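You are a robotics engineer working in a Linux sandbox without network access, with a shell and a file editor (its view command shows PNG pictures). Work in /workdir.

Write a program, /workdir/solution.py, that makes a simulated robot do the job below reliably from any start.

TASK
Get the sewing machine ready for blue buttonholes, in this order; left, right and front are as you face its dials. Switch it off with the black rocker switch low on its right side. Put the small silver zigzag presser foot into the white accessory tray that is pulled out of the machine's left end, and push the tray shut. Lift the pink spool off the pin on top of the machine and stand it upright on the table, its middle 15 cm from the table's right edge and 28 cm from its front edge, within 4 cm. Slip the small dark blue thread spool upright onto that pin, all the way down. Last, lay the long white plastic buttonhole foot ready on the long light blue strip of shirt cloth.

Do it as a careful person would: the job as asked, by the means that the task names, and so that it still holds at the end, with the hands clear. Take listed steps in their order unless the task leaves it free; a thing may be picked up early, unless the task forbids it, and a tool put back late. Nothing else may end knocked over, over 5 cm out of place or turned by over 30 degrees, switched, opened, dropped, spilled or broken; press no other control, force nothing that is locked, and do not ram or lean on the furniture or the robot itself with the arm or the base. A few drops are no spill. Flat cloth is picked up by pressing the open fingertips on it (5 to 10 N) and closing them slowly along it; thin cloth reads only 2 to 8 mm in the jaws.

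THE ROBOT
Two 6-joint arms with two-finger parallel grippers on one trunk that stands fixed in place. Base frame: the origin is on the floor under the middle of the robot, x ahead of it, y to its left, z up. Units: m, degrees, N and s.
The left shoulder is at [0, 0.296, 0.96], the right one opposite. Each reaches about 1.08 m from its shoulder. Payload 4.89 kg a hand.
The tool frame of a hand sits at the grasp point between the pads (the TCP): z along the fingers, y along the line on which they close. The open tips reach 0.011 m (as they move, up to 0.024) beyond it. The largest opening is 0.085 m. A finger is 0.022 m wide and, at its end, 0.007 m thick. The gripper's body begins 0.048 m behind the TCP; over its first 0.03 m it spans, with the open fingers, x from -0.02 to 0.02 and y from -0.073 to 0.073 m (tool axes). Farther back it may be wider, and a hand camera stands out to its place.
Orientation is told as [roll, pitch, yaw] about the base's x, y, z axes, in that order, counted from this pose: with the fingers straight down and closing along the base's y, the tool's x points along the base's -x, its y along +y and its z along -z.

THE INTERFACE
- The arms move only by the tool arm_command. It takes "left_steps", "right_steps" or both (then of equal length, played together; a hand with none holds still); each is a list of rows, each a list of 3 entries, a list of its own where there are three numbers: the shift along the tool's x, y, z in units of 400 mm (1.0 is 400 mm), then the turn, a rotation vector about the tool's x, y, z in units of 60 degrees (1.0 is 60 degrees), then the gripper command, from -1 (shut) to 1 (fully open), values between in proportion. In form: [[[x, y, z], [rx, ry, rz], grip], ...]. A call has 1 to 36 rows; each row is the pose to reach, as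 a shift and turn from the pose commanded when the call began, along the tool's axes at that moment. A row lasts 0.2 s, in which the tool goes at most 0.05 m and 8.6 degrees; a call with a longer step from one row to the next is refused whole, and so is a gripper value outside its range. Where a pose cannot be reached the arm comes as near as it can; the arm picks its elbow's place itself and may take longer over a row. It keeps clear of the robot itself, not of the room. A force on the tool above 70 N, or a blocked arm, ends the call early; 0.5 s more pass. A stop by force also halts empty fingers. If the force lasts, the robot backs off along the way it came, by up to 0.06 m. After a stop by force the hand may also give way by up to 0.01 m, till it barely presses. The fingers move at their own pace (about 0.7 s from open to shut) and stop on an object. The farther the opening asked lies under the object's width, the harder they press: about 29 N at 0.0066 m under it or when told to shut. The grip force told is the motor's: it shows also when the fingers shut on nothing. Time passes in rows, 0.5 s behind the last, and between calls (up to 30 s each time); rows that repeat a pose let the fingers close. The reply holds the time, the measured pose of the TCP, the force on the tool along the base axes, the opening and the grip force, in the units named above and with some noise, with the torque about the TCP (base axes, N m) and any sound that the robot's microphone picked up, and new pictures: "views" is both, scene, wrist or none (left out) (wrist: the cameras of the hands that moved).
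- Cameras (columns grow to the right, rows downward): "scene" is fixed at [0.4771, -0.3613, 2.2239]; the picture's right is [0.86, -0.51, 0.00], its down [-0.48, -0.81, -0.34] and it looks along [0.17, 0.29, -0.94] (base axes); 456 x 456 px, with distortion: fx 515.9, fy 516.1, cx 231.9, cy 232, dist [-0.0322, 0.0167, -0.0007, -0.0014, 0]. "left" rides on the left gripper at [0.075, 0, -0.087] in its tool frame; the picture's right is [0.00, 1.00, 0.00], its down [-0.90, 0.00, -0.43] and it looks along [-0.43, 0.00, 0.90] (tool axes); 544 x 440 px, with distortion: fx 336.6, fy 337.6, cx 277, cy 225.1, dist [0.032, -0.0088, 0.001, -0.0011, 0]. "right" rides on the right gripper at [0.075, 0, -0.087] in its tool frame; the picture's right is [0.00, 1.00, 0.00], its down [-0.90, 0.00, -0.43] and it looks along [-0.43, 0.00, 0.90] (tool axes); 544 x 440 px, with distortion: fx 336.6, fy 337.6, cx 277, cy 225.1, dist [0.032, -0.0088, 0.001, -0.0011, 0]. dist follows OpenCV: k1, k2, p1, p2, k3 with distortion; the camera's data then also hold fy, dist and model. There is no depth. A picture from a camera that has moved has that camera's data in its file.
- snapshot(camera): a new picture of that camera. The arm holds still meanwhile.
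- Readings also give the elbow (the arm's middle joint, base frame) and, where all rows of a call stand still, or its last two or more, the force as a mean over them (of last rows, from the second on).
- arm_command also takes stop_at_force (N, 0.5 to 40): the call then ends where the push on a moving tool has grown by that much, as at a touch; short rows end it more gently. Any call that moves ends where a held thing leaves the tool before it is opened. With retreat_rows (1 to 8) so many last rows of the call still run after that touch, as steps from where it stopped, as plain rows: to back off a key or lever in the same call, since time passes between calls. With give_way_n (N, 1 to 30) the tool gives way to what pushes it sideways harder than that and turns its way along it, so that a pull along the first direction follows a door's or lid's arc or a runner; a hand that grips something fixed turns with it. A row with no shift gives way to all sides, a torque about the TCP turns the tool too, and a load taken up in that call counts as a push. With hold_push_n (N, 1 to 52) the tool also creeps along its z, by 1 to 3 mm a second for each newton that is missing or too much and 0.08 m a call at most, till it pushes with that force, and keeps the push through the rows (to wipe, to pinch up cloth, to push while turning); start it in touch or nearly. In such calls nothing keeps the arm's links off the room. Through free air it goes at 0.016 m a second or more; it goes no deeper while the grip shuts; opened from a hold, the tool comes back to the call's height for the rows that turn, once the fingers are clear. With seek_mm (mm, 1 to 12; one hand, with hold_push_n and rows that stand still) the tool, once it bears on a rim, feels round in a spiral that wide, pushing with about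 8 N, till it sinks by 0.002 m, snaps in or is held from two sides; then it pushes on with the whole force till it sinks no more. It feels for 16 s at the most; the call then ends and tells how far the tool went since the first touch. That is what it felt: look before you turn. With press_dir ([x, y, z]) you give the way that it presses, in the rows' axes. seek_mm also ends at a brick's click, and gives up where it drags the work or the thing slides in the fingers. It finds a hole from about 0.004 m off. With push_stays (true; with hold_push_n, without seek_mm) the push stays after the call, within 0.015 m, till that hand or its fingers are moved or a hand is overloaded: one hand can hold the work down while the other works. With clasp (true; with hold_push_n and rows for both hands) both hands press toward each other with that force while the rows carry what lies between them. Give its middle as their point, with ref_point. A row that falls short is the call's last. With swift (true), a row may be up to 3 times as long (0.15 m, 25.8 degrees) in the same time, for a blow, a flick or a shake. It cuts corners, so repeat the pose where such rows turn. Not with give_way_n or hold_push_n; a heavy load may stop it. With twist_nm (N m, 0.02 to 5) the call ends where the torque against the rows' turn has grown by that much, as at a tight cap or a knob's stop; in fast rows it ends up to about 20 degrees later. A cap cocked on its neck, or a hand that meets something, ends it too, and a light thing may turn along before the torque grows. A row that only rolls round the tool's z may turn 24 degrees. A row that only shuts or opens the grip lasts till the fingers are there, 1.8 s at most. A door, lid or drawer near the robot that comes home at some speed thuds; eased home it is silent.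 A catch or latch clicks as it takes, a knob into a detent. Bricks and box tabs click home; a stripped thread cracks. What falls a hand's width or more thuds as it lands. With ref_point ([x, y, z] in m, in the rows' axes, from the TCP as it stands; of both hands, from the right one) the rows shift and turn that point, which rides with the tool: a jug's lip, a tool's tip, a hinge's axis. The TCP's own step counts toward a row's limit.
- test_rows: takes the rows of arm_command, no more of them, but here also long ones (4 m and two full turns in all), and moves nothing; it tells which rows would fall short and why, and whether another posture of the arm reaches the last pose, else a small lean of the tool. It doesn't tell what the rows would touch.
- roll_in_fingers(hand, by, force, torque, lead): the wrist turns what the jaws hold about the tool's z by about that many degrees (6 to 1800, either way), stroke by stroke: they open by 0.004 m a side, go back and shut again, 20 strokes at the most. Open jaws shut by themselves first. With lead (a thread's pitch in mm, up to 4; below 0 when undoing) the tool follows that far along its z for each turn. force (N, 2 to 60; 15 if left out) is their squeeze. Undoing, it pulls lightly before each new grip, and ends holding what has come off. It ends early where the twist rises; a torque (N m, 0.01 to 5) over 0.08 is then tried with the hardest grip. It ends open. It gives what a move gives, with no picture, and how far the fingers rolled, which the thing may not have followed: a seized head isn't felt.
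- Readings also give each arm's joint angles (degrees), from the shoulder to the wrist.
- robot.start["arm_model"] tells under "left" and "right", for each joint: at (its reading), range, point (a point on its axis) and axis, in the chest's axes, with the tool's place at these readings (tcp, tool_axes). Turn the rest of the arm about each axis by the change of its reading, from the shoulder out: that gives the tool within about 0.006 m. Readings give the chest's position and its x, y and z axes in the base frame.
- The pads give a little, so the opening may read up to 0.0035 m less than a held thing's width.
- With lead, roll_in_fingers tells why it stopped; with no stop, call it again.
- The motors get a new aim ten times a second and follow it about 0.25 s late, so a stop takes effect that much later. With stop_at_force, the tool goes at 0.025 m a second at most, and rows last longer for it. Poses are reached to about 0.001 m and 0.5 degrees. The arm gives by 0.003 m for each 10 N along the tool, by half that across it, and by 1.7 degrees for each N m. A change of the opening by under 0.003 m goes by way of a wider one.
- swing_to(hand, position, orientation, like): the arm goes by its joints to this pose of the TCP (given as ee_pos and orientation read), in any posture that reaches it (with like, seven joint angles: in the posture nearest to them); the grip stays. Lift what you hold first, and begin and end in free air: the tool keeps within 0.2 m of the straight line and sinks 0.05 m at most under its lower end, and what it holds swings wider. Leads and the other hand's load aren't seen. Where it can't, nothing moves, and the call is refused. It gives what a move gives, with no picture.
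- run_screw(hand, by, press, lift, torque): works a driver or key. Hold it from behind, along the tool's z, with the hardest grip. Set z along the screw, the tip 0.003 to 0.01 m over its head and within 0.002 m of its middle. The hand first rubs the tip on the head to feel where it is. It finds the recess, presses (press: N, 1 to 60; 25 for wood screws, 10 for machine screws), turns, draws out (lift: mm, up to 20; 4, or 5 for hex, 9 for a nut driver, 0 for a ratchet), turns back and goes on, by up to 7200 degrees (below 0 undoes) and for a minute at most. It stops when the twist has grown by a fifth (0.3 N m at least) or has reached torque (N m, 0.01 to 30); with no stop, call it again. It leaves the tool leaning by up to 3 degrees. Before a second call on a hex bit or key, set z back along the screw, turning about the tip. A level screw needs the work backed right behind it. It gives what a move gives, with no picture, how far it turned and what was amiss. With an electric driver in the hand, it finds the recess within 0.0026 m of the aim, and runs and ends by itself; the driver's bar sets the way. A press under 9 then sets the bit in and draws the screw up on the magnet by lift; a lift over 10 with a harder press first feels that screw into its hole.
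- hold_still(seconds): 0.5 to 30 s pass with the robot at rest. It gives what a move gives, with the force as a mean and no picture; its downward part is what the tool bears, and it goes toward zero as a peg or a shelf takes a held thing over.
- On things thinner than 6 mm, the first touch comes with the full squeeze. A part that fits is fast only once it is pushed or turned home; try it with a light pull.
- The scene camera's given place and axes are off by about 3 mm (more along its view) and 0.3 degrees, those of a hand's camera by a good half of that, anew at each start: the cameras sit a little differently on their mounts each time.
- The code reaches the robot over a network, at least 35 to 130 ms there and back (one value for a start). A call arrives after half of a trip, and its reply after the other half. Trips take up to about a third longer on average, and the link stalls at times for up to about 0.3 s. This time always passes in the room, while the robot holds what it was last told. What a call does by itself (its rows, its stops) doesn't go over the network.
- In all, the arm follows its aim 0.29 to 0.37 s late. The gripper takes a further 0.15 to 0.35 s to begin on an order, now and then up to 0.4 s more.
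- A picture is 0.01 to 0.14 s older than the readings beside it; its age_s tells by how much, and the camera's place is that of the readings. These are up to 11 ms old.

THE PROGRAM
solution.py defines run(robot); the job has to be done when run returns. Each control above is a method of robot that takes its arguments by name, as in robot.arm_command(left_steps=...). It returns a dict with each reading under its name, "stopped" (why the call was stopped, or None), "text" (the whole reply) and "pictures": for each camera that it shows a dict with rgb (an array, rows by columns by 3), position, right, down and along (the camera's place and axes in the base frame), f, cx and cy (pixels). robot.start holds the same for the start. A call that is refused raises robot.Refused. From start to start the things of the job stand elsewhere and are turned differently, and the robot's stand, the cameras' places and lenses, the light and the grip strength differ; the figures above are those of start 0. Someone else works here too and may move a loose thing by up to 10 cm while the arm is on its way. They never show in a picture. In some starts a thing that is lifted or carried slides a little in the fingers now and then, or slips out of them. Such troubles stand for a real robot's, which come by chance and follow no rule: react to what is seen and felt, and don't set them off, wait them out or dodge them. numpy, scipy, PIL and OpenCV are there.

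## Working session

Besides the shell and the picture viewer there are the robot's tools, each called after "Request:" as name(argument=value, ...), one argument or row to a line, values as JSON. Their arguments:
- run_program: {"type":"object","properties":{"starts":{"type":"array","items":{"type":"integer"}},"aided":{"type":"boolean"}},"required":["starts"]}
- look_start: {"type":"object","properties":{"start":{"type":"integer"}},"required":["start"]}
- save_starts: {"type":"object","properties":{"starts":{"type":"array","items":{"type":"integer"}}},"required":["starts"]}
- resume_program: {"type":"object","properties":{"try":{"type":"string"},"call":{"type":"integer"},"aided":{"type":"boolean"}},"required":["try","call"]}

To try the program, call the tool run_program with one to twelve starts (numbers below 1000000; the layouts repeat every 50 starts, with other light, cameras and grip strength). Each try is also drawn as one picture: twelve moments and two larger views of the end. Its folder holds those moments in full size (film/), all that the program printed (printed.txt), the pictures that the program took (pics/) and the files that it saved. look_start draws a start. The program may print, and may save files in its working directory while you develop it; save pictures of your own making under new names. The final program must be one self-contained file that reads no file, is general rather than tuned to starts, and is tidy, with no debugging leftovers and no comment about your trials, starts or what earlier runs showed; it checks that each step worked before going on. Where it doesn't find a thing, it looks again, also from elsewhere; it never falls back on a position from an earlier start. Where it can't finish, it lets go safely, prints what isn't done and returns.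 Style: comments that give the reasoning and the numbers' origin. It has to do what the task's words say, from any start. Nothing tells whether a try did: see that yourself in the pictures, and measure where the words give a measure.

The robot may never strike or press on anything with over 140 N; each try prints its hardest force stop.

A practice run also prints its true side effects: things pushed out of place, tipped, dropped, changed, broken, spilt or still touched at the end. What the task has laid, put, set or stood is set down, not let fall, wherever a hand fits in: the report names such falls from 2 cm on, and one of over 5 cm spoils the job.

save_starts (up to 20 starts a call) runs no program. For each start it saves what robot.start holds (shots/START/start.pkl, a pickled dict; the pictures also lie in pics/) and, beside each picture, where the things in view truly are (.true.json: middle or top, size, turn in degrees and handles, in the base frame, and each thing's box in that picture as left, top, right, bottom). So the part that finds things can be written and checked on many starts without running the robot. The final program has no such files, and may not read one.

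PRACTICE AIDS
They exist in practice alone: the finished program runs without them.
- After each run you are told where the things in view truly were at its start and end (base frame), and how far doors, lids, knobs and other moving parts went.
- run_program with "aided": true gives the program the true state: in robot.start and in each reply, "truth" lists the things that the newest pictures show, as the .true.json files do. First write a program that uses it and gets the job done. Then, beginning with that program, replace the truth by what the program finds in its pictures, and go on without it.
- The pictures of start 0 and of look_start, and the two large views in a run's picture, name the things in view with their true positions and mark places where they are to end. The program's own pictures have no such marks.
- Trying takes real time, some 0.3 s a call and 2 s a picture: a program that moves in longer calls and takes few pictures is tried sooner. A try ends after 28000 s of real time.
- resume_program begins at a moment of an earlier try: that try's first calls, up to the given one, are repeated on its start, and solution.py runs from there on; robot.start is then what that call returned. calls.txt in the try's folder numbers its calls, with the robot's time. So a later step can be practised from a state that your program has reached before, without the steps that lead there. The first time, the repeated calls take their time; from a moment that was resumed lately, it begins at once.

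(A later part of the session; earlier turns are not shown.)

```bash
cd /workdir && cat src/30_hand.py
```

```text
# ---------------------------------------------------------------------------------------------
# Moving a hand
# ---------------------------------------------------------------------------------------------

MAX_ROWS, MAX_TURN = 36, 140      # for one call; the turn stays well under a half one
ROW_SHIFT, ROW_TURN = 0.04, 7.0   # a little under the 0.05 m and 8.6 degrees that a row may have
FEEL_SHIFT = 0.0015               # a stop acts 0.3 s late: rows this short overshoot by about 2 mm
TOUCH = 2.5                       # N, about four times the force reading's noise
TRAVEL_GAP = 0.025
NO_LOAD = np.zeros((0, 4))
CRUISE_Z = TABLE_Z + SPOOL_HEIGHT + 0.006   # nothing loose on the table is taller

# The hand camera in the tool's frame, as the robot's data give it.
CAMERA_MOUNT = Pose(vec(0.075, 0, -0.0875), turn("y", -25.55) @ turn("z", 90))


def between(a, b, share):
    return Pose(a.p + share * (b.p - a.p), spin(share * rotation_vector(b.R @ a.R.T)) @ a.R)


def angle_between(a, b):
    return np.linalg.norm(rotation_vector(b.R @ a.R.T))


def rows_between(a, b):
    return max(np.linalg.norm(b.p - a.p) / ROW_SHIFT, angle_between(a, b) / ROW_TURN)


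def eased(length):
    """Shares of a way that is `length` full rows long, with a gentle start and end."""
    count = math.ceil(length) + (2 if length > 1.5 else 1)
    speed = np.minimum(np.minimum(np.arange(count) + 0.7, np.arange(count)[::-1] + 0.7), 2.0)
    return np.cumsum(speed) / speed.sum()


def hide_fingers(picture, opening):
    """Each finger shows as its pad and, below that in the picture, its links."""
    tip, half = tip_length(opening), opening / 2
    pad = [(x, half + y, tip + z) for x in (-0.012, 0.012)
           for y, z in ((-0.0005, 0.0005), (0.007, 0.0005), (-0.0005, -0.039), (0.012, -0.025), (0.018, -0.039))]
    links = [(x, half + y, tip + z) for x in (-0.015, 0.02)
             for y, z in ((0.001, -0.039), (0.031, -0.044), (0.05, -0.075), (0, -0.075))]
    for part, side in itertools.product((pad, links), (np.eye(3), MIRROR)):
        picture.hide(part @ side, CAMERA_MOUNT @ picture.mount_error)


class Hand:
    def __init__(self, robot, side, room):
        self.robot, self.side, self.room = robot, side, room
        self.arm = Arm(robot.start, side)
        self.other = None
        self.grip = 1.0
        self.holding = None            # the name of what it holds,
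        self.held = None               # that thing's frame in the tool's,
        self.load = NO_LOAD            # and balls round it
        self.clicked = False           # whether a click was heard in the last move
        self.mount_error = None
        self.open_view = self.developed(robot.start, WIDEST)   # tells what the open fingers hide
        self.read(robot.start)
        self.aim = self.pose           # the pose last commanded, from which the next rows count

    def read(self, reply):
        turned = Rotation.from_euler("xyz", reply[self.side + "_orientation"], degrees=True)
        self.pose = Pose(np.array(reply[self.side + "_ee_pos"], float), turned.as_matrix() @ FINGERS_DOWN)
        self.angles = np.delete(np.array(reply[self.side + "_joint angles"], float), 2)
        self.opening = reply[self.side + "_opening"]
        self.force = np.array(reply[self.side + "_contact_force"], float)

    def hold(self, name, held=None):
        self.holding, self.held = name, held
        self.load = thing_balls(name, held) if name else NO_LOAD

    # ----- what is free -----

    def balls(self, angles, opening):
        """The balls of the pads (with the load), of the rest of the hand and of the links."""
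        pose, links = self.arm.chain(angles)
        pads, rest = gripper_balls(opening)
        pads = np.vstack([pads, self.load])
        return np.c_[pose(pads[:, :3]), pads[:, 3]], np.c_[pose(rest[:, :3]), rest[:, 3]], links

    def under_tips(self):
        """Balls just under both fingertips; which of the two has met something is not felt."""
        pads = self.balls(self.angles, self.opening)[0]
        tips = pads[pads[:, 2] < pads[:, 2].min() + 0.003]
        return tips - 2 * tips[:, 3:] * np.r_[UP, 0]

    def gap_at(self, angles, opening=None, ignore=(), cruising=False):
        pads, rest, links = self.balls(angles, self.opening if opening is None else opening)
        balls = np.vstack([pads, rest, links])
        # The upper arm (the links' first five balls) is always near the robot's own plate.
        gaps = [self.room.gap(pads, np.vstack([rest, links]), ignore),
                box_gaps(np.vstack([pads, rest, links[5:]]), ROBOT_BOXES, BASE).min(),
                ball_gaps(np.vstack([pads, rest]), links[:10]).min()]
        if "other arm" not in ignore:
            gaps.append(ball_gaps(balls, np.vstack(self.other.balls(self.other.angles, WIDEST))).min() - 0.02)
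        if cruising:
            gaps.append(np.min(balls[:, 2] - balls[:, 3]) - CRUISE_Z + TRAVEL_GAP)
        return min(gaps)

    def gap(self, poses, opening=None, ignore=()):
        """The least gap over these poses; -1 if one is out of reach."""
        joints = [self.arm.joints(pose) for pose in poses]
        if any(j is None for j in joints) or np.abs(np.diff(joints, axis=0)).max(initial=0) > 90:
            return -1.0
        return min(self.gap_at(j, opening, ignore) for j in joints)

    def is_free(self, stations, need):
        """Whether straight moves through these poses keep this gap. It is checked every centimetre."""
        way = [between(a, b, share) for a, b in zip(stations, stations[1:])
               for share in np.linspace(0, 1, 2 + int(4 * rows_between(a, b)))]
        return all(self.gap(pair) > need for pair in zip(way, way[1:]))

    def effort(self, pose):
        """How far the joints have to turn to get there."""
        return np.abs((self.arm.joints(pose) - self.angles) * [2, 2, 1.5, 1, 1, 0.5]).sum()

    # ----- moves -----

    def rows(self, poses):
        rows, last = [], np.zeros(3)
        for pose in poses:
            turned = rotation_vector(self.aim.R.T @ pose.R)
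            # Past half a turn the rotation vector has to grow on, not jump to the opposite way round.
            last = turned - 360 * unit(turned) if np.linalg.norm(turned - last) > 180 else turned
            rows.append([(self.aim.local(pose.p) / 0.4).tolist(), (last / 60).tolist(), self.grip])
        return {self.side + "_steps": rows}

    def play(self, poses, **options):
        """Go through the poses, one a row. Gives why the robot stopped early, or None."""
        self.clicked = False
        while poses:
            count = min([MAX_ROWS] + [k + 1 for k, pose in enumerate(poses) if angle_between(self.aim, pose) > MAX_TURN])
            part, poses = poses[:count], poses[count:]
            reply = self.robot.arm_command(**self.rows(part), **options)
            self.read(reply)
            short = np.linalg.norm(self.pose.p - part[-1].p) > 0.012
            stopped = reply["stopped"] or ("short of its aim" if short else None)
            # The tool rests up to 2 mm off its aim, differently each time. So the aim is reckoned on
            # and only drawn a little toward the reading, unless a stop has changed it.
            self.aim = between(part[-1], self.pose, 1 if stopped else 0.25)
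            self.clicked |= "heard: click" in reply["text"]
            lost = "left the tool" in (stopped or "")
            if self.holding and (lost or self.opening < 0.002):
                name = self.holding
                self.hold(None)
                raise Slipped(name, self.pose.p)
            if lost:   # late news of a slip that the opening has told already: go on from the nearest row
                poses = part[np.argmin([rows_between(self.aim, pose) for pose in part]):] + poses
            elif stopped:
                return stopped
        return None

    def free_move(self, poses):
        stopped = self.play(poses)
        if stopped or np.linalg.norm(self.force) > 20:
            raise Trouble(f"the {self.side} arm met something ({stopped or 'it feels a push'})")

    def line(self, target):
        """Go straight to a pose through free air."""
        self.free_move([between(self.aim, target, share) for share in eased(rows_between(self.aim, target))])

    def settle(self, target, within):
        """Go to a pose and take out what is left of the error. The next move keeps the correction."""
        self.line(target)
        for _ in range(4):
            self.aim = between(self.aim, self.pose, 0.7)
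            if np.linalg.norm(target.p - self.pose.p) < within:
                break
            self.line(target)

    def feel(self, target, force, row_shift=FEEL_SHIFT):
        """Go slowly toward a pose. Tells whether a touch of this force ended the move."""
        count = max(2, math.ceil(np.linalg.norm(target.p - self.aim.p) / row_shift))
        stopped = self.play([between(self.aim, target, (k + 1) / count) for k in range(count)], stop_at_force=force)
        if stopped and "as much as was asked" not in stopped:
            raise Trouble(f"the {self.side} arm met something ({stopped})")
        return stopped is not None

    def lower(self, end, beyond):
        """Go down to where the load should meet the ground, and by up to `beyond` more. Tells whether it has met it."""
        touched = self.feel(end.raised(-beyond), TOUCH)
        if touched and self.pose.p[2] > end.p[2] + 0.004:   # too early: it was noise, or one end hangs down
            touched = self.feel(end.raised(-beyond), 2 * TOUCH)
        return touched

    def seek_down(self):
        """Bear down lightly, feel round for a hole and sink into it."""
        self.play([self.aim] * 3, hold_push_n=4, seek_mm=5, press_dir=(self.aim.R.T @ -UP).tolist())
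        self.aim = self.pose

    def slide(self, shift):
        """From a touch, move level by this shift, bearing down lightly all the way."""
        shares = np.r_[0, np.linspace(0, 1, 1 + round(np.linalg.norm(shift) / 0.004))]
        self.play([self.aim.shifted(share * shift) for share in shares], hold_push_n=3, press_dir=(self.aim.R.T @ -UP).tolist())
        self.aim = self.pose

    def open_to(self, opening):
        grip = float(np.clip(2 * opening / WIDEST - 1, -1, 1))
        if grip != self.grip:
            self.grip = grip
            if self.play([self.aim]):   # a stop halts the fingers on their way
                self.play([self.aim])

    def let_go(self, opening):
        self.hold(None)
        self.open_to(opening)

    def route(self, goal):
        """Joint angles from here to `goal` between which straight joint moves are free."""
        here = self.arm.joints(self.aim, spare=0)
        here = self.angles if here is None else here
        there = self.arm.joints(goal)
        if there is None:
            raise Unreachable(f"the {self.side} arm cannot reach there")
        ends = [self.gap_at(j, cruising=True) for j in (here, there)]

        def free(a, b):
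            for j in np.linspace(a, b, math.ceil(np.abs(b - a).max() / 2.5) + 2):
                # Close to a tight end the way can only be as wide as it is there.
                need = min([TRAVEL_GAP] + [gap - 0.003 + 0.0005 * np.abs(j - end).max()
                                           for gap, end in zip(ends, (here, there))])
                if self.gap_at(j, cruising=True) < need:
                    return False
            return True

        def lifted(pose, other):
            """Stations over a pose: straight up, drawn toward the robot, or level with the other end."""
            home = unit((self.arm.shoulder @ self.arm.mirror - pose.p) * [1, 1, 0])
            shifts = [up * UP + back * home for back in (0, 0.1, 0.2) for up in (0, 0.05, 0.12, 0.22) if up or back]
            shifts += [(other.p[2] - pose.p[2] + up) * UP for up in (0, 0.05) if other.p[2] > pose.p[2]]
            return [j for j in (self.arm.joints(pose.shifted(s)) for s in shifts) if j is not None]

        outs = [here] + [j for j in lifted(self.pose, goal) if free(here, j)]
        ins = [there] + [j for j in lifted(goal, self.pose) if free(j, there)]
        ways = sorted((np.array([here, a, b, there]) for a in outs for b in ins),
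                      key=lambda way: np.linalg.norm(np.diff(way, axis=0), axis=1).sum())
        for way in ways:
            if free(way[1], way[2]):
                return way
        raise Unreachable(f"no free way for the {self.side} arm")

    def travel(self, goal):
        """Go to a pose by a free way. It is laid out in joint angles, so that no joint meets its limit."""
        way = self.route(goal)
        fine = np.vstack([np.linspace(a, b, math.ceil(np.abs(b - a).max()) + 1, endpoint=False)
                          for a, b in zip(way, way[1:])] + [way[-1]])
        poses = [self.arm.chain(j)[0] for j in fine]
        rows = np.cumsum([0] + [max(rows_between(a, b), np.abs(step).max() / 9, 1e-9)
                                for a, b, step in zip(poses, poses[1:], np.diff(fine, axis=0))])
        at = eased(rows[-1]) * rows[-1]
        poses = [self.arm.chain(j)[0] for j in np.column_stack([np.interp(at, rows, c) for c in fine.T])]
        if "fall short" in self.robot.test_rows(**self.rows(poses[::math.ceil(len(poses) / MAX_ROWS)]))["text"]:
            raise Unreachable(f"the {self.side} arm cannot follow the way")
        self.free_move(poses)

    def carry_low(self, goals):
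        """Go to one of the goals, and give its index. If there is a free way close over the table, straight
        or with one bend, take that: what slips from so low comes to no harm."""
        bends = [np.zeros(3)] + [r * heading(a) for r in (0.05, 0.1) for a in range(0, 360, 45)]
        for bend, (index, goal), early in itertools.product(bends, enumerate(goals), (0.5, 0.0, 1.0)):
            # The hand turns the way round that its first and last joints allow.
            rough = (self.arm.joints(goal) - self.angles) @ vec(1, 0, 0, 0, 0, -1) * np.linalg.det(self.arm.mirror)
            turned = rough + (azimuth_of(goal.R[:, 1]) - azimuth_of(self.aim.R[:, 1]) - rough + 180) % 360 - 180
            middle = Pose((self.aim.p + goal.p) / 2 + bend, turn("z", early * turned) @ self.aim.R)
            if self.is_free([self.aim, middle, goal], np.clip(min(self.gap([self.aim]), self.gap([goal])) - 0.002, 0, 0.008)):
                self.line(middle)
                self.line(goal)
                return index
        self.carry_high(goals[0].raised(CRUISE_Z - TABLE_Z))
        self.line(goals[0])
        return 0

    def carry_high(self, goal):
        """Lift the load over all that lies on the table, and go to a pose by any free way."""
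        above = self.aim.raised(CRUISE_Z - TABLE_Z)
        if self.gap([above]) > 0:
            self.line(above)
        self.travel(goal)

    def hoist(self, ways, goal):
        """Carry the load low to the foot of one of the ways, and along that to the goal."""
        if ways:
            for pose in ways[self.carry_low([way[0] for way in ways])][1:]:
                self.line(pose)
        else:
            self.carry_high(goal)

    def park(self):
        """Wait high up, in front of the own shoulder and turned a little outward."""
        for pan in (-20, -8, 5):
            angles = vec(pan, -20, 95, 75, 90, pan)
            if self.gap_at(angles, ignore=("other arm",)) > 0.05:
                break
        if np.abs(angles - self.angles).max() > 3:
            self.travel(self.arm.chain(angles)[0])

    # ----- the camera -----

    def developed(self, reply, opening):
        picture = Picture(reply["pictures"][self.side], self.mount_error)
        hide_fingers(picture, opening)
        return picture

    def picture(self):
        """A new picture. The first that shows the open fingers clearly also tells how the camera sits."""
        reply = self.robot.snapshot(camera=self.side)
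        if self.mount_error is None and self.opening > WIDEST - 0.002:
            self.mount_error = find_mount_error(Picture(reply["pictures"][self.side]))
        return self.developed(reply, self.opening)

    def viewpoint(self, points, distance, toward):
        """A free pose that shows the points, above the fingers in the picture if it can be, from
        about the direction `toward`."""
        options = []
        for tilt, azimuth, roll, off in itertools.product(range(-20, 81, 10), range(-90, 91, 15), (0, 180), (14, 22)):
            axes = tool_axes(tilt, azimuth, roll)
            sight = turn("y", -off)[:, 2]
            error = math.degrees(math.acos(np.clip(-axes @ sight @ toward, -1, 1)))
            pose = putting(CAMERA_MOUNT.p + distance * sight, points.mean(axis=0), axes)
            if error < 30 and self.arm.joints(pose, spare=0.015) is not None:
                camera = pose @ CAMERA_MOUNT
                shown = self.open_view.shows(points, camera) & self.room.in_sight(camera.p, points)
                # A degree off the direction weighs as much as 15 degrees of joint travel or 1 % hidden.
                options.append((15 * error + self.effort(pose) - 1500 * shown.mean(), len(options), pose))
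        for _, _, pose in sorted(options):
            if self.gap_at(self.arm.joints(pose), WIDEST, cruising=True) > TRAVEL_GAP:
                return pose
        raise Unreachable(f"the {self.side} hand finds no place to look from")

    def look(self, points, distance, toward=UP):
        self.open_to(WIDEST)
        self.travel(self.viewpoint(np.reshape(points, (-1, 3)), distance, toward))
        return self.picture()
```

```bash
cd /workdir && sed -n 1,440p src/50_job.py
```

```text
# ---------------------------------------------------------------------------------------------
# The job
# ---------------------------------------------------------------------------------------------

TRIES = 8                      # for each step
HOVER = 0.07                   # the last look at a foot is taken from this far above the grip
LOW = 0.018                    # things are carried this high over the table, clear of the feet and the bobbin
PINK_PLACE = vec(0.28, 0.15, TABLE_Z)   # in the table's frame, as the task gives it

# A foot is taken from straight above, across its width: (width, places along it with the best first).
# On the zigzag foot the pads have to cover the upturned toes: held by its flat sole alone, it rolls
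# over. On the buttonhole foot they keep off the tabs.
FOOT_GRIPS = {ZIGZAG: (0.016, [0.005]), BUTTONHOLE: (0.0208, [0.011, 0.025, 0.04, -0.046])}
FOOT_PLAY = 0.014              # the fingers open by this much more than a foot's width
SLIDE_OPENING = 0.004          # the two tips then span a little more than the zigzag foot's width
SPOOL_WIDTH, SPOOL_PLAY = 0.028, 0.018   # the opening on the thread; this much more leaves 8 mm beside each flange
SPOOL_OPENING = SPOOL_WIDTH + SPOOL_PLAY
OVER_PIN = PIN_TIP_Z - PIN_SEAT_Z + 0.009   # the lift that takes a spool clear of the pin
SPOOL_GRIP_Z, PAD_MIDDLE = 0.036, vec(0, 0, 0.01)   # that point of the tool takes a spool this far above its underside
SPOOL_TILTS = (52, 56, 60)
FALLEN_TILTS = (58, 64, 70, 75)   # flatter than that, the hand's body would meet the table
UNSEEN = "unseen thing"        # in the room's things: what the fingertips have met
SEARCH_PLACES = ((0.27, 0.3), (0.27, 0.12), (0.1, 0.2), (0.15, 0.45), (0.38, 0.48), (0.58, 0.5), (0.2, 0.7))


def spool_grip(spool, azimuth, tilt):
    """A spool is taken above its middle with slanted fingers. The steeper they are, the better they
    clear what lies on the table; from a tilt of 50 degrees on, the camera sees both the top and the
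    lower end of the spool, and the flatter they are, the farther the arm reaches at the pin."""
    return putting(PAD_MIDDLE, spool.p + SPOOL_GRIP_Z * UP, tool_axes(tilt, azimuth, 180))


def sunk(hand):
    """How far the held spool has slid down out of that grip."""
    return max(hand.held.local(PAD_MIDDLE)[2] - SPOOL_GRIP_Z, 0)


def before(grip):
    """Where the hand waits above a spool's grip."""
    return grip.raised(0.06).backed(0.03)


def over_ground(grip, width, ground):
    """The grip, drawn back as far as it takes for the pads to stay 1.5 mm over this height."""
    pads = np.vstack([gripper_balls(opening)[0] for opening in (width, width + SPOOL_PLAY)])
    low = np.min(grip(pads[:, :3])[:, 2] - 1.4 * pads[:, 3]) - ground - 0.0015   # their corners stand out of the balls
    return grip.backed(min(low, 0) / grip.R[2, 2])


def lean(frame):
    return math.degrees(math.acos(np.clip(frame.R[2, 2], -1, 1)))


def upright(hand, place, share=1.0):
    """The tool pose that brings the held spool's underside to `place` and takes its lean out."""
    spool = hand.pose @ hand.held
    axis = unit(np.cross(spool.R[:, 2], UP) + 1e-12)
    return putting(hand.held.p, place, spin(share * lean(spool) * axis) @ hand.pose.R)


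def ring(middle, radius):
    return middle + rim(radius, 0, range(0, 360, 30))[:, 0]


def distance(a, b):
    return np.linalg.norm((a - b)[:2])


def best(options, score, least=-math.inf):
    """The option with the highest score, if that is over `least`; else None."""
    scores = [score(option) for option in options]
    return options[np.argmax(scores)] if len(scores) and max(scores) > least else None


class Job:
    def __init__(self, robot):
        self.room = Room()
        self.left, self.right = Hand(robot, "left", self.room), Hand(robot, "right", self.room)
        self.left.other, self.right.other = self.right, self.left
        self.on_table = {ZIGZAG, BUTTONHOLE, BLUE, CLOTH}
        self.seen = {}          # the frames of loose things, where they were last seen
        self.fallen = set()     # the things that have got away and have not been taken up again
        self.empty_tray = None  # what look_at_tray gave before the zigzag foot was fetched
        self.spool_hand = None  # the hand that serves the pin,
        self.spool_tilt = None  # and the tilt of its fingers there
        self.best_tilt = SPOOL_TILTS[0]

    def use(self, hand):
        hand.other.park()
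        return hand

    def free_ways(self, hand, routes, goal):
        """The free ones of these routes for the held thing, as tool poses that end with the goal. A route's
        places are in the machine's frame."""
        ways = [[putting(hand.held.p, self.room.machine(place), goal.R) for place in route] + [goal] for route in routes]
        return [way for way in ways if hand.is_free(way, min(0.005, hand.gap([goal]) - 0.001))]

    # ----- looking -----

    def note(self, picture):
        """Take down where the picture shows the loose things, and give these."""
        things = TableView(picture, self.room, self.on_table).things
        for name, frame in things.items():
            self.place(name, frame)
        return things

    def place(self, name, frame):
        self.seen[name] = frame
        if name != CLOTH:
            self.room.things[name] = thing_balls(name, frame)

    def find(self, hand, name):
        """Look for a thing where it was last seen, and then all over the table, with either hand."""
        reach, far = (0.13, 0.42) if name == CLOTH else (0.07, 0.3)
        places = [self.seen[name].p] if name in self.seen else []
        places += [self.room.table([x, y, TABLE_Z]) for x, y in SEARCH_PLACES]
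        # A spool's thread shows only in a slanted view, and the lamp's glare moves with the view.
        slants = [unit(vec(-0.5, 0, 1)), UP] if name in THREAD_RADIUS else [UP, unit(vec(-0.5, 0, 1))]
        for place, slant in [(places[0], slant) for slant in slants] + [(p, s) for s in slants for p in places[1:]]:
            for looker in (hand, hand.other):
                try:
                    things = self.note(self.use(looker).look(ring(place, reach), far, self.room.machine.R @ slant))
                except Unreachable:
                    continue
                if name in things:
                    self.use(hand)
                    return things[name]
                break
        self.fallen.add(name)
        raise Trouble(f"the {name} is nowhere to be seen on the table")

    def look_again(self, hand, name):
        """Where a thing is now that the hand is near: someone may have moved it meanwhile. If glare or the
        picture's edge spoils this view, the hand looks from elsewhere and comes back."""
        here = hand.aim
        if name not in self.note(hand.picture()):
            self.find(hand, name)
            hand.travel(here)
        return self.seen[name]

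    def survey(self):
        """Find the machine, the table's edges and what lies about."""
        room, pictures = self.room, []
        # Nothing is known yet, so the hands stay at their start height, far over the table.
        for azimuth in (0, 30, -30):
            for hand, y in ((self.left, 0.28), (self.right, -0.24)):
                hand.travel(Pose(vec(0.45, y, 1.28), tool_axes(35, azimuth)))
                pictures.append(hand.picture())
            room.machine = find_machine(pictures[-2:])
            if room.machine is not None:
                break
        else:
            raise Trouble("the sewing machine is nowhere to be seen")
        hand = self.use(self.right)
        close = hand.look(room.machine(PANEL_EDGES[::6, 0]), 0.38, room.machine.R @ unit(vec(-1, 0, 1)))
        room.machine = fit_machine([close], room.machine, [8, 5, 3, 2]) or room.machine
        pictures = []
        corner = room.machine(grid(np.linspace(-0.55, -0.15, 5), np.linspace(-0.11, 0.25, 5), TABLE_Z))
        for far, slant in ((0.5, (0, -0.2)), (0.46, (0.1, 0.25)), (0.56, (-0.2, 0)), (0.42, (0.2, -0.3))):
            pictures.append(hand.look(corner, far, room.machine.R @ unit(vec(*slant, 1))))
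            room.table = find_table(pictures, room.machine) if len(pictures) > 1 else None
            if room.table is not None:
                break
        else:
            raise Trouble("the table's edges are not to be seen")
        for picture in pictures:
            self.note(picture)
        for name in (CLOTH, BUTTONHOLE, BLUE):   # the hands have to keep clear of these from the first step on
            if name not in self.seen:
                self.find(hand, name)

    # ----- the switch -----

    def switch_off(self):
        """Press the rocker's O with one corner of the shut fingers, which leaves the I half free."""
        hand, machine = self.use(self.right), self.room.machine
        corner, inward = vec(-FINGER_HALF_WIDTH, FINGER_THICKNESS, tip_length(0)), machine.R[:, 1]
        press = best([putting(corner, machine(SWITCH_OFF), machine.R @ tool_axes(45, azimuth)) for azimuth in (50, 60, 70)],
                     lambda pose: min(0.004, hand.gap([pose.backed(0.05), pose.backed(0.012)], 0)), 0)
        if press is None:
            raise Trouble("the switch is out of reach")
        hand.open_to(WIDEST)
        hand.travel(press.backed(0.08))
        rocker = find_rocker(hand.picture(), machine)
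        if rocker is None:
            picture = hand.look(machine(SWITCH_OFF - [0, 0.03, 0]), 0.2, machine.R @ unit(vec(-1, -1, 0.7)))
            rocker = find_rocker(picture, machine)
            hand.travel(press.backed(0.08))
        if rocker is None:
            raise Trouble("the switch is not to be seen")
        mark, on = rocker
        if on:
            press = putting(corner, mark - 0.001 * machine.R[:, 0] - 0.003 * UP, press.R)   # low, for leverage
            hand.open_to(0)
            hand.settle(press.shifted(-0.012 * inward), 0.0012)
            hand.feel(press.shifted(0.008 * inward), 8, 0.001)   # it rocks over at about 4 N, after 3 mm
            clicked = hand.clicked
            hand.line(press.shifted(-0.02 * inward))
            hand.line(press.backed(0.08))
            hand.open_to(WIDEST)
            rocker = find_rocker(hand.picture(), machine)
            if rocker[1] if rocker else not clicked:
                raise Trouble("the switch has not rocked over")

    # ----- the feet -----

    def foot_grip(self, hand, name, foot):
        """The best free pose for taking a foot, with the open tips on the table; or None."""
        width, places = FOOT_GRIPS[name]
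        tips = vec(0, 0, tip_length(width + FOOT_PLAY))
        # With the zigzag foot's heel on the camera's side, the fingers stay off the tray's high front cover.
        options = [(putting(tips, foot([along, 0, 0]), tool_axes(0, foot.yaw + flip)),
                    rank + 10 * (name == ZIGZAG and flip > 0)) for rank, along in enumerate(places) for flip in (0, 180)]

        def score(option):
            pose, rank = option
            gap = min(hand.gap([pose, pose.raised(0.035)], width + FOOT_PLAY, (name, "other arm")),
                      hand.gap([pose.raised(HOVER)], WIDEST, (name, "other arm")))
            return -1 if gap < 0.002 else 1 + min(gap, 0.008) - 0.001 * rank - 1e-6 * hand.effort(pose)

        option = best(options, score, 0)
        return option and option[0]

    def by_cloth(self, place):
        return np.all(np.abs(self.seen[CLOTH].local(place)[:2]) < CLOTH_SIZE / 2 + 0.025)

    def ways_out(self, hand, name, foot):
        """Shifts that slide a foot past its neighbours to where it can be taken; short ones first."""
        # Toward the robot if it can be; from between two things it comes out only along its own length.
        azimuths = [*(self.room.machine.yaw + vec(180, 150, -150, 120, -120, 90, -90, 60, -60, 0)), foot.yaw + 180, foot.yaw]
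        for length, azimuth in itertools.product((0.03, 0.045, 0.06, 0.08), azimuths):
            shift = length * heading(azimuth)
            gaps = [self.room.gap(foot_balls(foot.shifted(share * shift), name), NO_LOAD, (name,))
                    for share in np.linspace(0, 1, round(length / 0.005) + 1)]
            if (min(gaps) > min(gaps[0] - 0.001, 0.005) and gaps[-1] > 0.02 and not self.by_cloth(foot.p + shift)
                    and self.foot_grip(hand, name, foot.shifted(shift))):
                yield shift

    def slide_clear(self, hand, name, foot):
        """Slide a foot to where there is room for the hand."""
        tips = tip_length(SLIDE_OPENING)

        def rakes(shift):
            """The fingertips stand on the table a little behind the foot, and the hand leans over it.
            The flatter the fingers, the less room they take back there."""
            azimuth = azimuth_of(-shift)
            along, across, _ = level_pose(*foot.p, azimuth).local(foot_balls(foot, name)[:, :3]).T
            rear = along[np.abs(across) < 0.014].max() + 0.003   # the balls' middles lie 3 mm inside the foot
            spots = [foot.p + (rear + play) * heading(azimuth) for play in (0.005, 0.002)]
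            return [putting(vec(side * FINGER_HALF_WIDTH, 0, tips), spot, tool_axes(tilt, azimuth, roll))
                    for spot in spots if not self.by_cloth(spot)
                    for tilt in (15, 5, 30, 45, 55) for side, roll in ((1, 0), (-1, 180))]

        # On its back they hold less well, as they may skid. Steep fingers press best; flat ones reach a foot
        # that lies against the machine.
        back = foot([0.025 if name == BUTTONHOLE else 0, 0, 0.006])
        steep = [putting(vec(0.008, 0, tips), back, tool_axes(20, azimuth)) for azimuth in (0, -30, 30, -60, 60)]
        flat = [putting(vec(-0.01, 0, tips), back - off * heading(azimuth), tool_axes(68, azimuth, 180))
                for off in (0, 0.004) for azimuth in (0, -30, 30, -60, 60)]

        def room(press):
            poses = [press.backed(0.09)] + [press.shifted(share * shift) for share in np.linspace(0, 1, 6)]
            return min(0.006, hand.gap(poses, SLIDE_OPENING, (name,)))

        shifts = list(self.ways_out(hand, name, foot))
        for shift, presses in [(s, rakes(s)) for s in shifts] + [(s, p) for s in shifts for p in (steep, flat)]:
            press = best(presses, room, 0.002)
            if press is not None:
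                break
        else:
            raise Trouble(f"there is no room to take the {name}")
        hand.travel(press.backed(0.09))
        if distance(self.look_again(hand, name).p, foot.p) > 0.004:
            return
        hand.open_to(SLIDE_OPENING)
        hand.line(press.raised(0.015))
        hand.feel(press.raised(-0.008), TOUCH, 0.001)
        hand.slide(shift)
        hand.line(hand.aim.raised(0.003))
        hand.open_to(SLIDE_OPENING + 0.005)   # so that nothing comes up wedged between the tips
        hand.line(hand.aim.backed(0.09))
        self.place(name, foot.shifted(shift))

    def take_foot(self, hand, name):
        """Grip a foot, with the tips on the table."""
        width, foot = FOOT_GRIPS[name][0], self.find(hand, name)
        for _ in range(TRIES):
            aimed = self.foot_grip(hand, name, foot)
            if aimed is None:
                self.slide_clear(hand, name, foot)
                foot = self.find(hand, name)
                continue
            hand.travel(aimed.raised(HOVER))
            foot = self.look_again(hand, name)
            grip = self.foot_grip(hand, name, foot)
            if grip and distance(grip.p, aimed.p) < 0.015 and angle_between(grip, aimed) < 20:
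                break
        else:
            raise Trouble(f"the {name} is not where it was seen")
        hand.open_to(width + FOOT_PLAY)
        hand.settle(grip.raised(0.015), 0.0012)
        if not hand.feel(grip.raised(-0.008), TOUCH):
            raise Trouble("the fingertips did not meet the table")
        if hand.pose.p[2] > grip.p[2] + 0.003:
            raise Blocked(name, hand.under_tips())
        # The tips stay on the table, as the zigzag foot's sole is only 2 mm thick; but they must not
        # press on the cloth, which they would pinch up. They reach 1 mm farther as they shut.
        if self.by_cloth(grip.p):
            hand.line(hand.aim.raised(0.002))
        hand.open_to(width - 0.004)   # a light grip first lets the foot turn into line
        hand.open_to(0)
        if not 0.4 * width < hand.opening < width + 0.003:
            raise Trouble(f"the fingers missed the {name}")
        hand.hold(name, grip.inverse() @ foot)
        self.room.things.pop(name)

    def lay_foot(self, hand, end):
        """From close above it, bring the tool down to `end` and leave the held foot there."""
        name, foot = hand.holding, end @ hand.held
        hand.lower(end, 0.008)
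        hand.line(hand.aim.raised(0.001))
        hand.let_go(FOOT_GRIPS[name][0] + FOOT_PLAY)
        hand.line(end.raised(HOVER))
        self.place(name, foot)

    def look_at_tray(self):
        """A picture from above the tray, the place it was taken from, and where it shows the tray's end."""
        hand, machine = self.use(self.left), self.room.machine
        end = TRAY_SHUT_Y + self.room.tray_out
        along = np.linspace(max(end - 0.12, 0.25), end + 0.02, 5)
        points = machine(grid(np.linspace(-0.08, 0.02, 4), along, TRAY_TOP_Z + 0.003))
        for far, slant in ((0.19, 0), (0.25, -0.15), (0.3, -0.3)):   # never from the left, where the end face would show
            picture = hand.look(points, far, machine.R @ unit(vec(slant, 0, 1)))
            tray = find_tray(picture, machine)
            if tray is not None:
                self.room.tray_out = tray[1]
                return picture, hand.aim, machine.shifted(machine.R @ vec(tray[0], tray[1] - TRAY_TRAVEL, 0))
        raise Trouble("the tray is not to be seen")

    def stow_zigzag_foot(self):
        hand = self.use(self.left)
        if self.empty_tray is None:
            self.empty_tray = self.look_at_tray()
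        elif self.foot_in_tray():
            return
        if self.room.tray_out < TRAY_TRAVEL - 0.015:
            raise Trouble("the tray is not pulled out")
        tray = self.empty_tray[2]
        self.take_foot(hand, ZIGZAG)
        held = hand.held
        hand.line(hand.aim.raised(LOW))
        # The hand fits only between the machine's head and the tray's end cap, closing along the tray
        # and nearly upright; it leans back as little as the reach asks for.
        over, inside, down = TRAY_TOP_Z + 0.014, BIN_FLOOR_Z + 0.04, BIN_FLOOR_Z + 0.02

        def at(x, tilt, roll, z):
            return putting(held.p, tray([x, 0.303, z]), tray.R @ tool_axes(tilt, 0, roll))

        def score(option):
            gap = hand.gap([at(*option, z) for z in (over, inside, down + 0.003)], hand.opening + 0.005)
            return min(gap, 0.002) - 1e-5 * option[1] - 0.01 * abs(option[0] - np.mean(BIN_X))

        option = best(list(itertools.product((-0.043, -0.041, -0.039, -0.037), range(0, 19, 3), (0, 180))), score, -0.005)
        if option is None:
            raise Trouble("the tray is out of reach")
        # It is hoisted far enough in front of the tray for the hand to fit in there, should it slip. The bin's
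        # back wall is low. So it goes straight on down, a little off the front cover, and is lined up only there.
        routes = [[(x, y, TABLE_Z + LOW), (x, y, over)] for x in (-0.14, -0.17) for y in (0.3, 0.26, 0.34)]
        hand.hoist(self.free_ways(hand, routes, at(*option, over)), at(*option, over))
        hand.line(at(*option, inside).shifted(0.004 * tray.R[:, 0]))
        hand.settle(at(*option, inside), 0.001)
        hand.feel(at(*option, BIN_FLOOR_Z - 0.003), 3, 0.002)
        if hand.pose(held.p)[2] > down + 0.004:
            raise Trouble("the zigzag foot did not go down into the tray")
        hand.line(hand.aim.raised(0.001))
        hand.let_go(hand.opening + 0.006)
        hand.line(at(*option, over + 0.01))
        if not self.foot_in_tray():
            raise Trouble("the zigzag foot does not show in the tray")

    def foot_in_tray(self):
        empty, viewpoint, tray = self.empty_tray
        self.left.travel(viewpoint)
        self.left.open_to(WIDEST)
        # The foot covers 5 cm2, of which some may be hidden or as grey as the bin.
        if bin_change(empty, self.left.picture(), tray) > 1e-4:
            self.on_table.discard(ZIGZAG)
        return ZIGZAG not in self.on_table

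    def shut_tray(self):
        """Push the middle of the end cap, below its grip, with one corner of the shut fingers."""
        hand, machine = self.use(self.left), self.room.machine
        corner, end = vec(-FINGER_HALF_WIDTH, -FINGER_THICKNESS, tip_length(0)), TRAY_SHUT_Y + self.room.tray_out

        def at(azimuth, y):
            return putting(corner, machine([-0.035, y, 0.81]), machine.R @ tool_axes(45, azimuth))

        azimuth = best((-80, -65, -50, -35), lambda a: min(0.01, hand.gap(
            [at(a, end + 0.025).raised(0.06), at(a, end + 0.025), at(a, TRAY_SHUT_Y)], 0, ("tray",))), 0)
        if azimuth is None:
            raise Trouble("the tray's end is out of reach")
        hand.open_to(0)
        hand.travel(at(azimuth, end + 0.025).raised(0.06))
        hand.line(at(azimuth, end + 0.025))
        hand.feel(at(azimuth, TRAY_SHUT_Y - 0.009), 15, 0.004)   # it slides at a few newtons
        self.room.tray_out = machine.local(hand.pose(corner))[1] - TRAY_SHUT_Y
        hand.line(at(azimuth, TRAY_SHUT_Y + self.room.tray_out + 0.05))
        self.look_at_tray()
        if self.room.tray_out > 0.003:
            raise Trouble("the tray has not gone all the way in")

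    def lay_buttonhole_foot(self):
        foot, cloth = self.seen[BUTTONHOLE], self.seen[CLOTH]
        hand = self.use(max((self.left, self.right), key=lambda hand: (
            hand.gap([Pose(cloth.p + 0.02 * UP, FINGERS_DOWN)], ignore=("other arm",)) > 0,
            self.foot_grip(hand, BUTTONHOLE, foot) is not None, -distance(hand.arm.shoulder @ hand.arm.mirror, foot.p))))
        self.find(hand, CLOTH)
        self.take_foot(hand, BUTTONHOLE)
        hand.line(hand.aim.raised(LOW))
        cloth = self.seen[CLOTH]
        # With its guide the foot reaches from -72 to 54 mm, so its own middle goes 9 mm past the strip's.
        ends = [cloth @ level_pose(0, 0, 0.002, flip) @ level_pose(0.009, 0, 0, 0) @ hand.held.inverse() for flip in (0, 180)]
        ends = sorted((end for end in ends if hand.gap([end, end.raised(HOVER)], ignore=("other arm",)) > 0), key=hand.effort)
        if not ends:
            raise Trouble("the strip of cloth is out of reach")
        self.lay_foot(hand, ends[hand.carry_low([end.raised(LOW) for end in ends])])
        cloth, foot = self.find(hand, CLOTH), self.find(hand, BUTTONHOLE)
        if np.any(np.abs(cloth.local(foot_balls(foot, BUTTONHOLE)[:, :3])[:, :2]) > CLOTH_SIZE / 2 - 0.008):
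            raise Trouble("the buttonhole foot is not wholly on the strip")

    # ----- the spools -----

    def pin_grip(self):
        """The hand for the spools, and its grip on a spool that sits on the pin."""
        seat = self.room.machine.raised(PIN_SEAT_Z)

        def score(option):
            hand, azimuth, tilt = option
            grip = spool_grip(seat, azimuth, tilt)
            gap = hand.gap([grip, grip.raised(0.07), before(grip)], WIDEST, ("pin", "other arm"))
```

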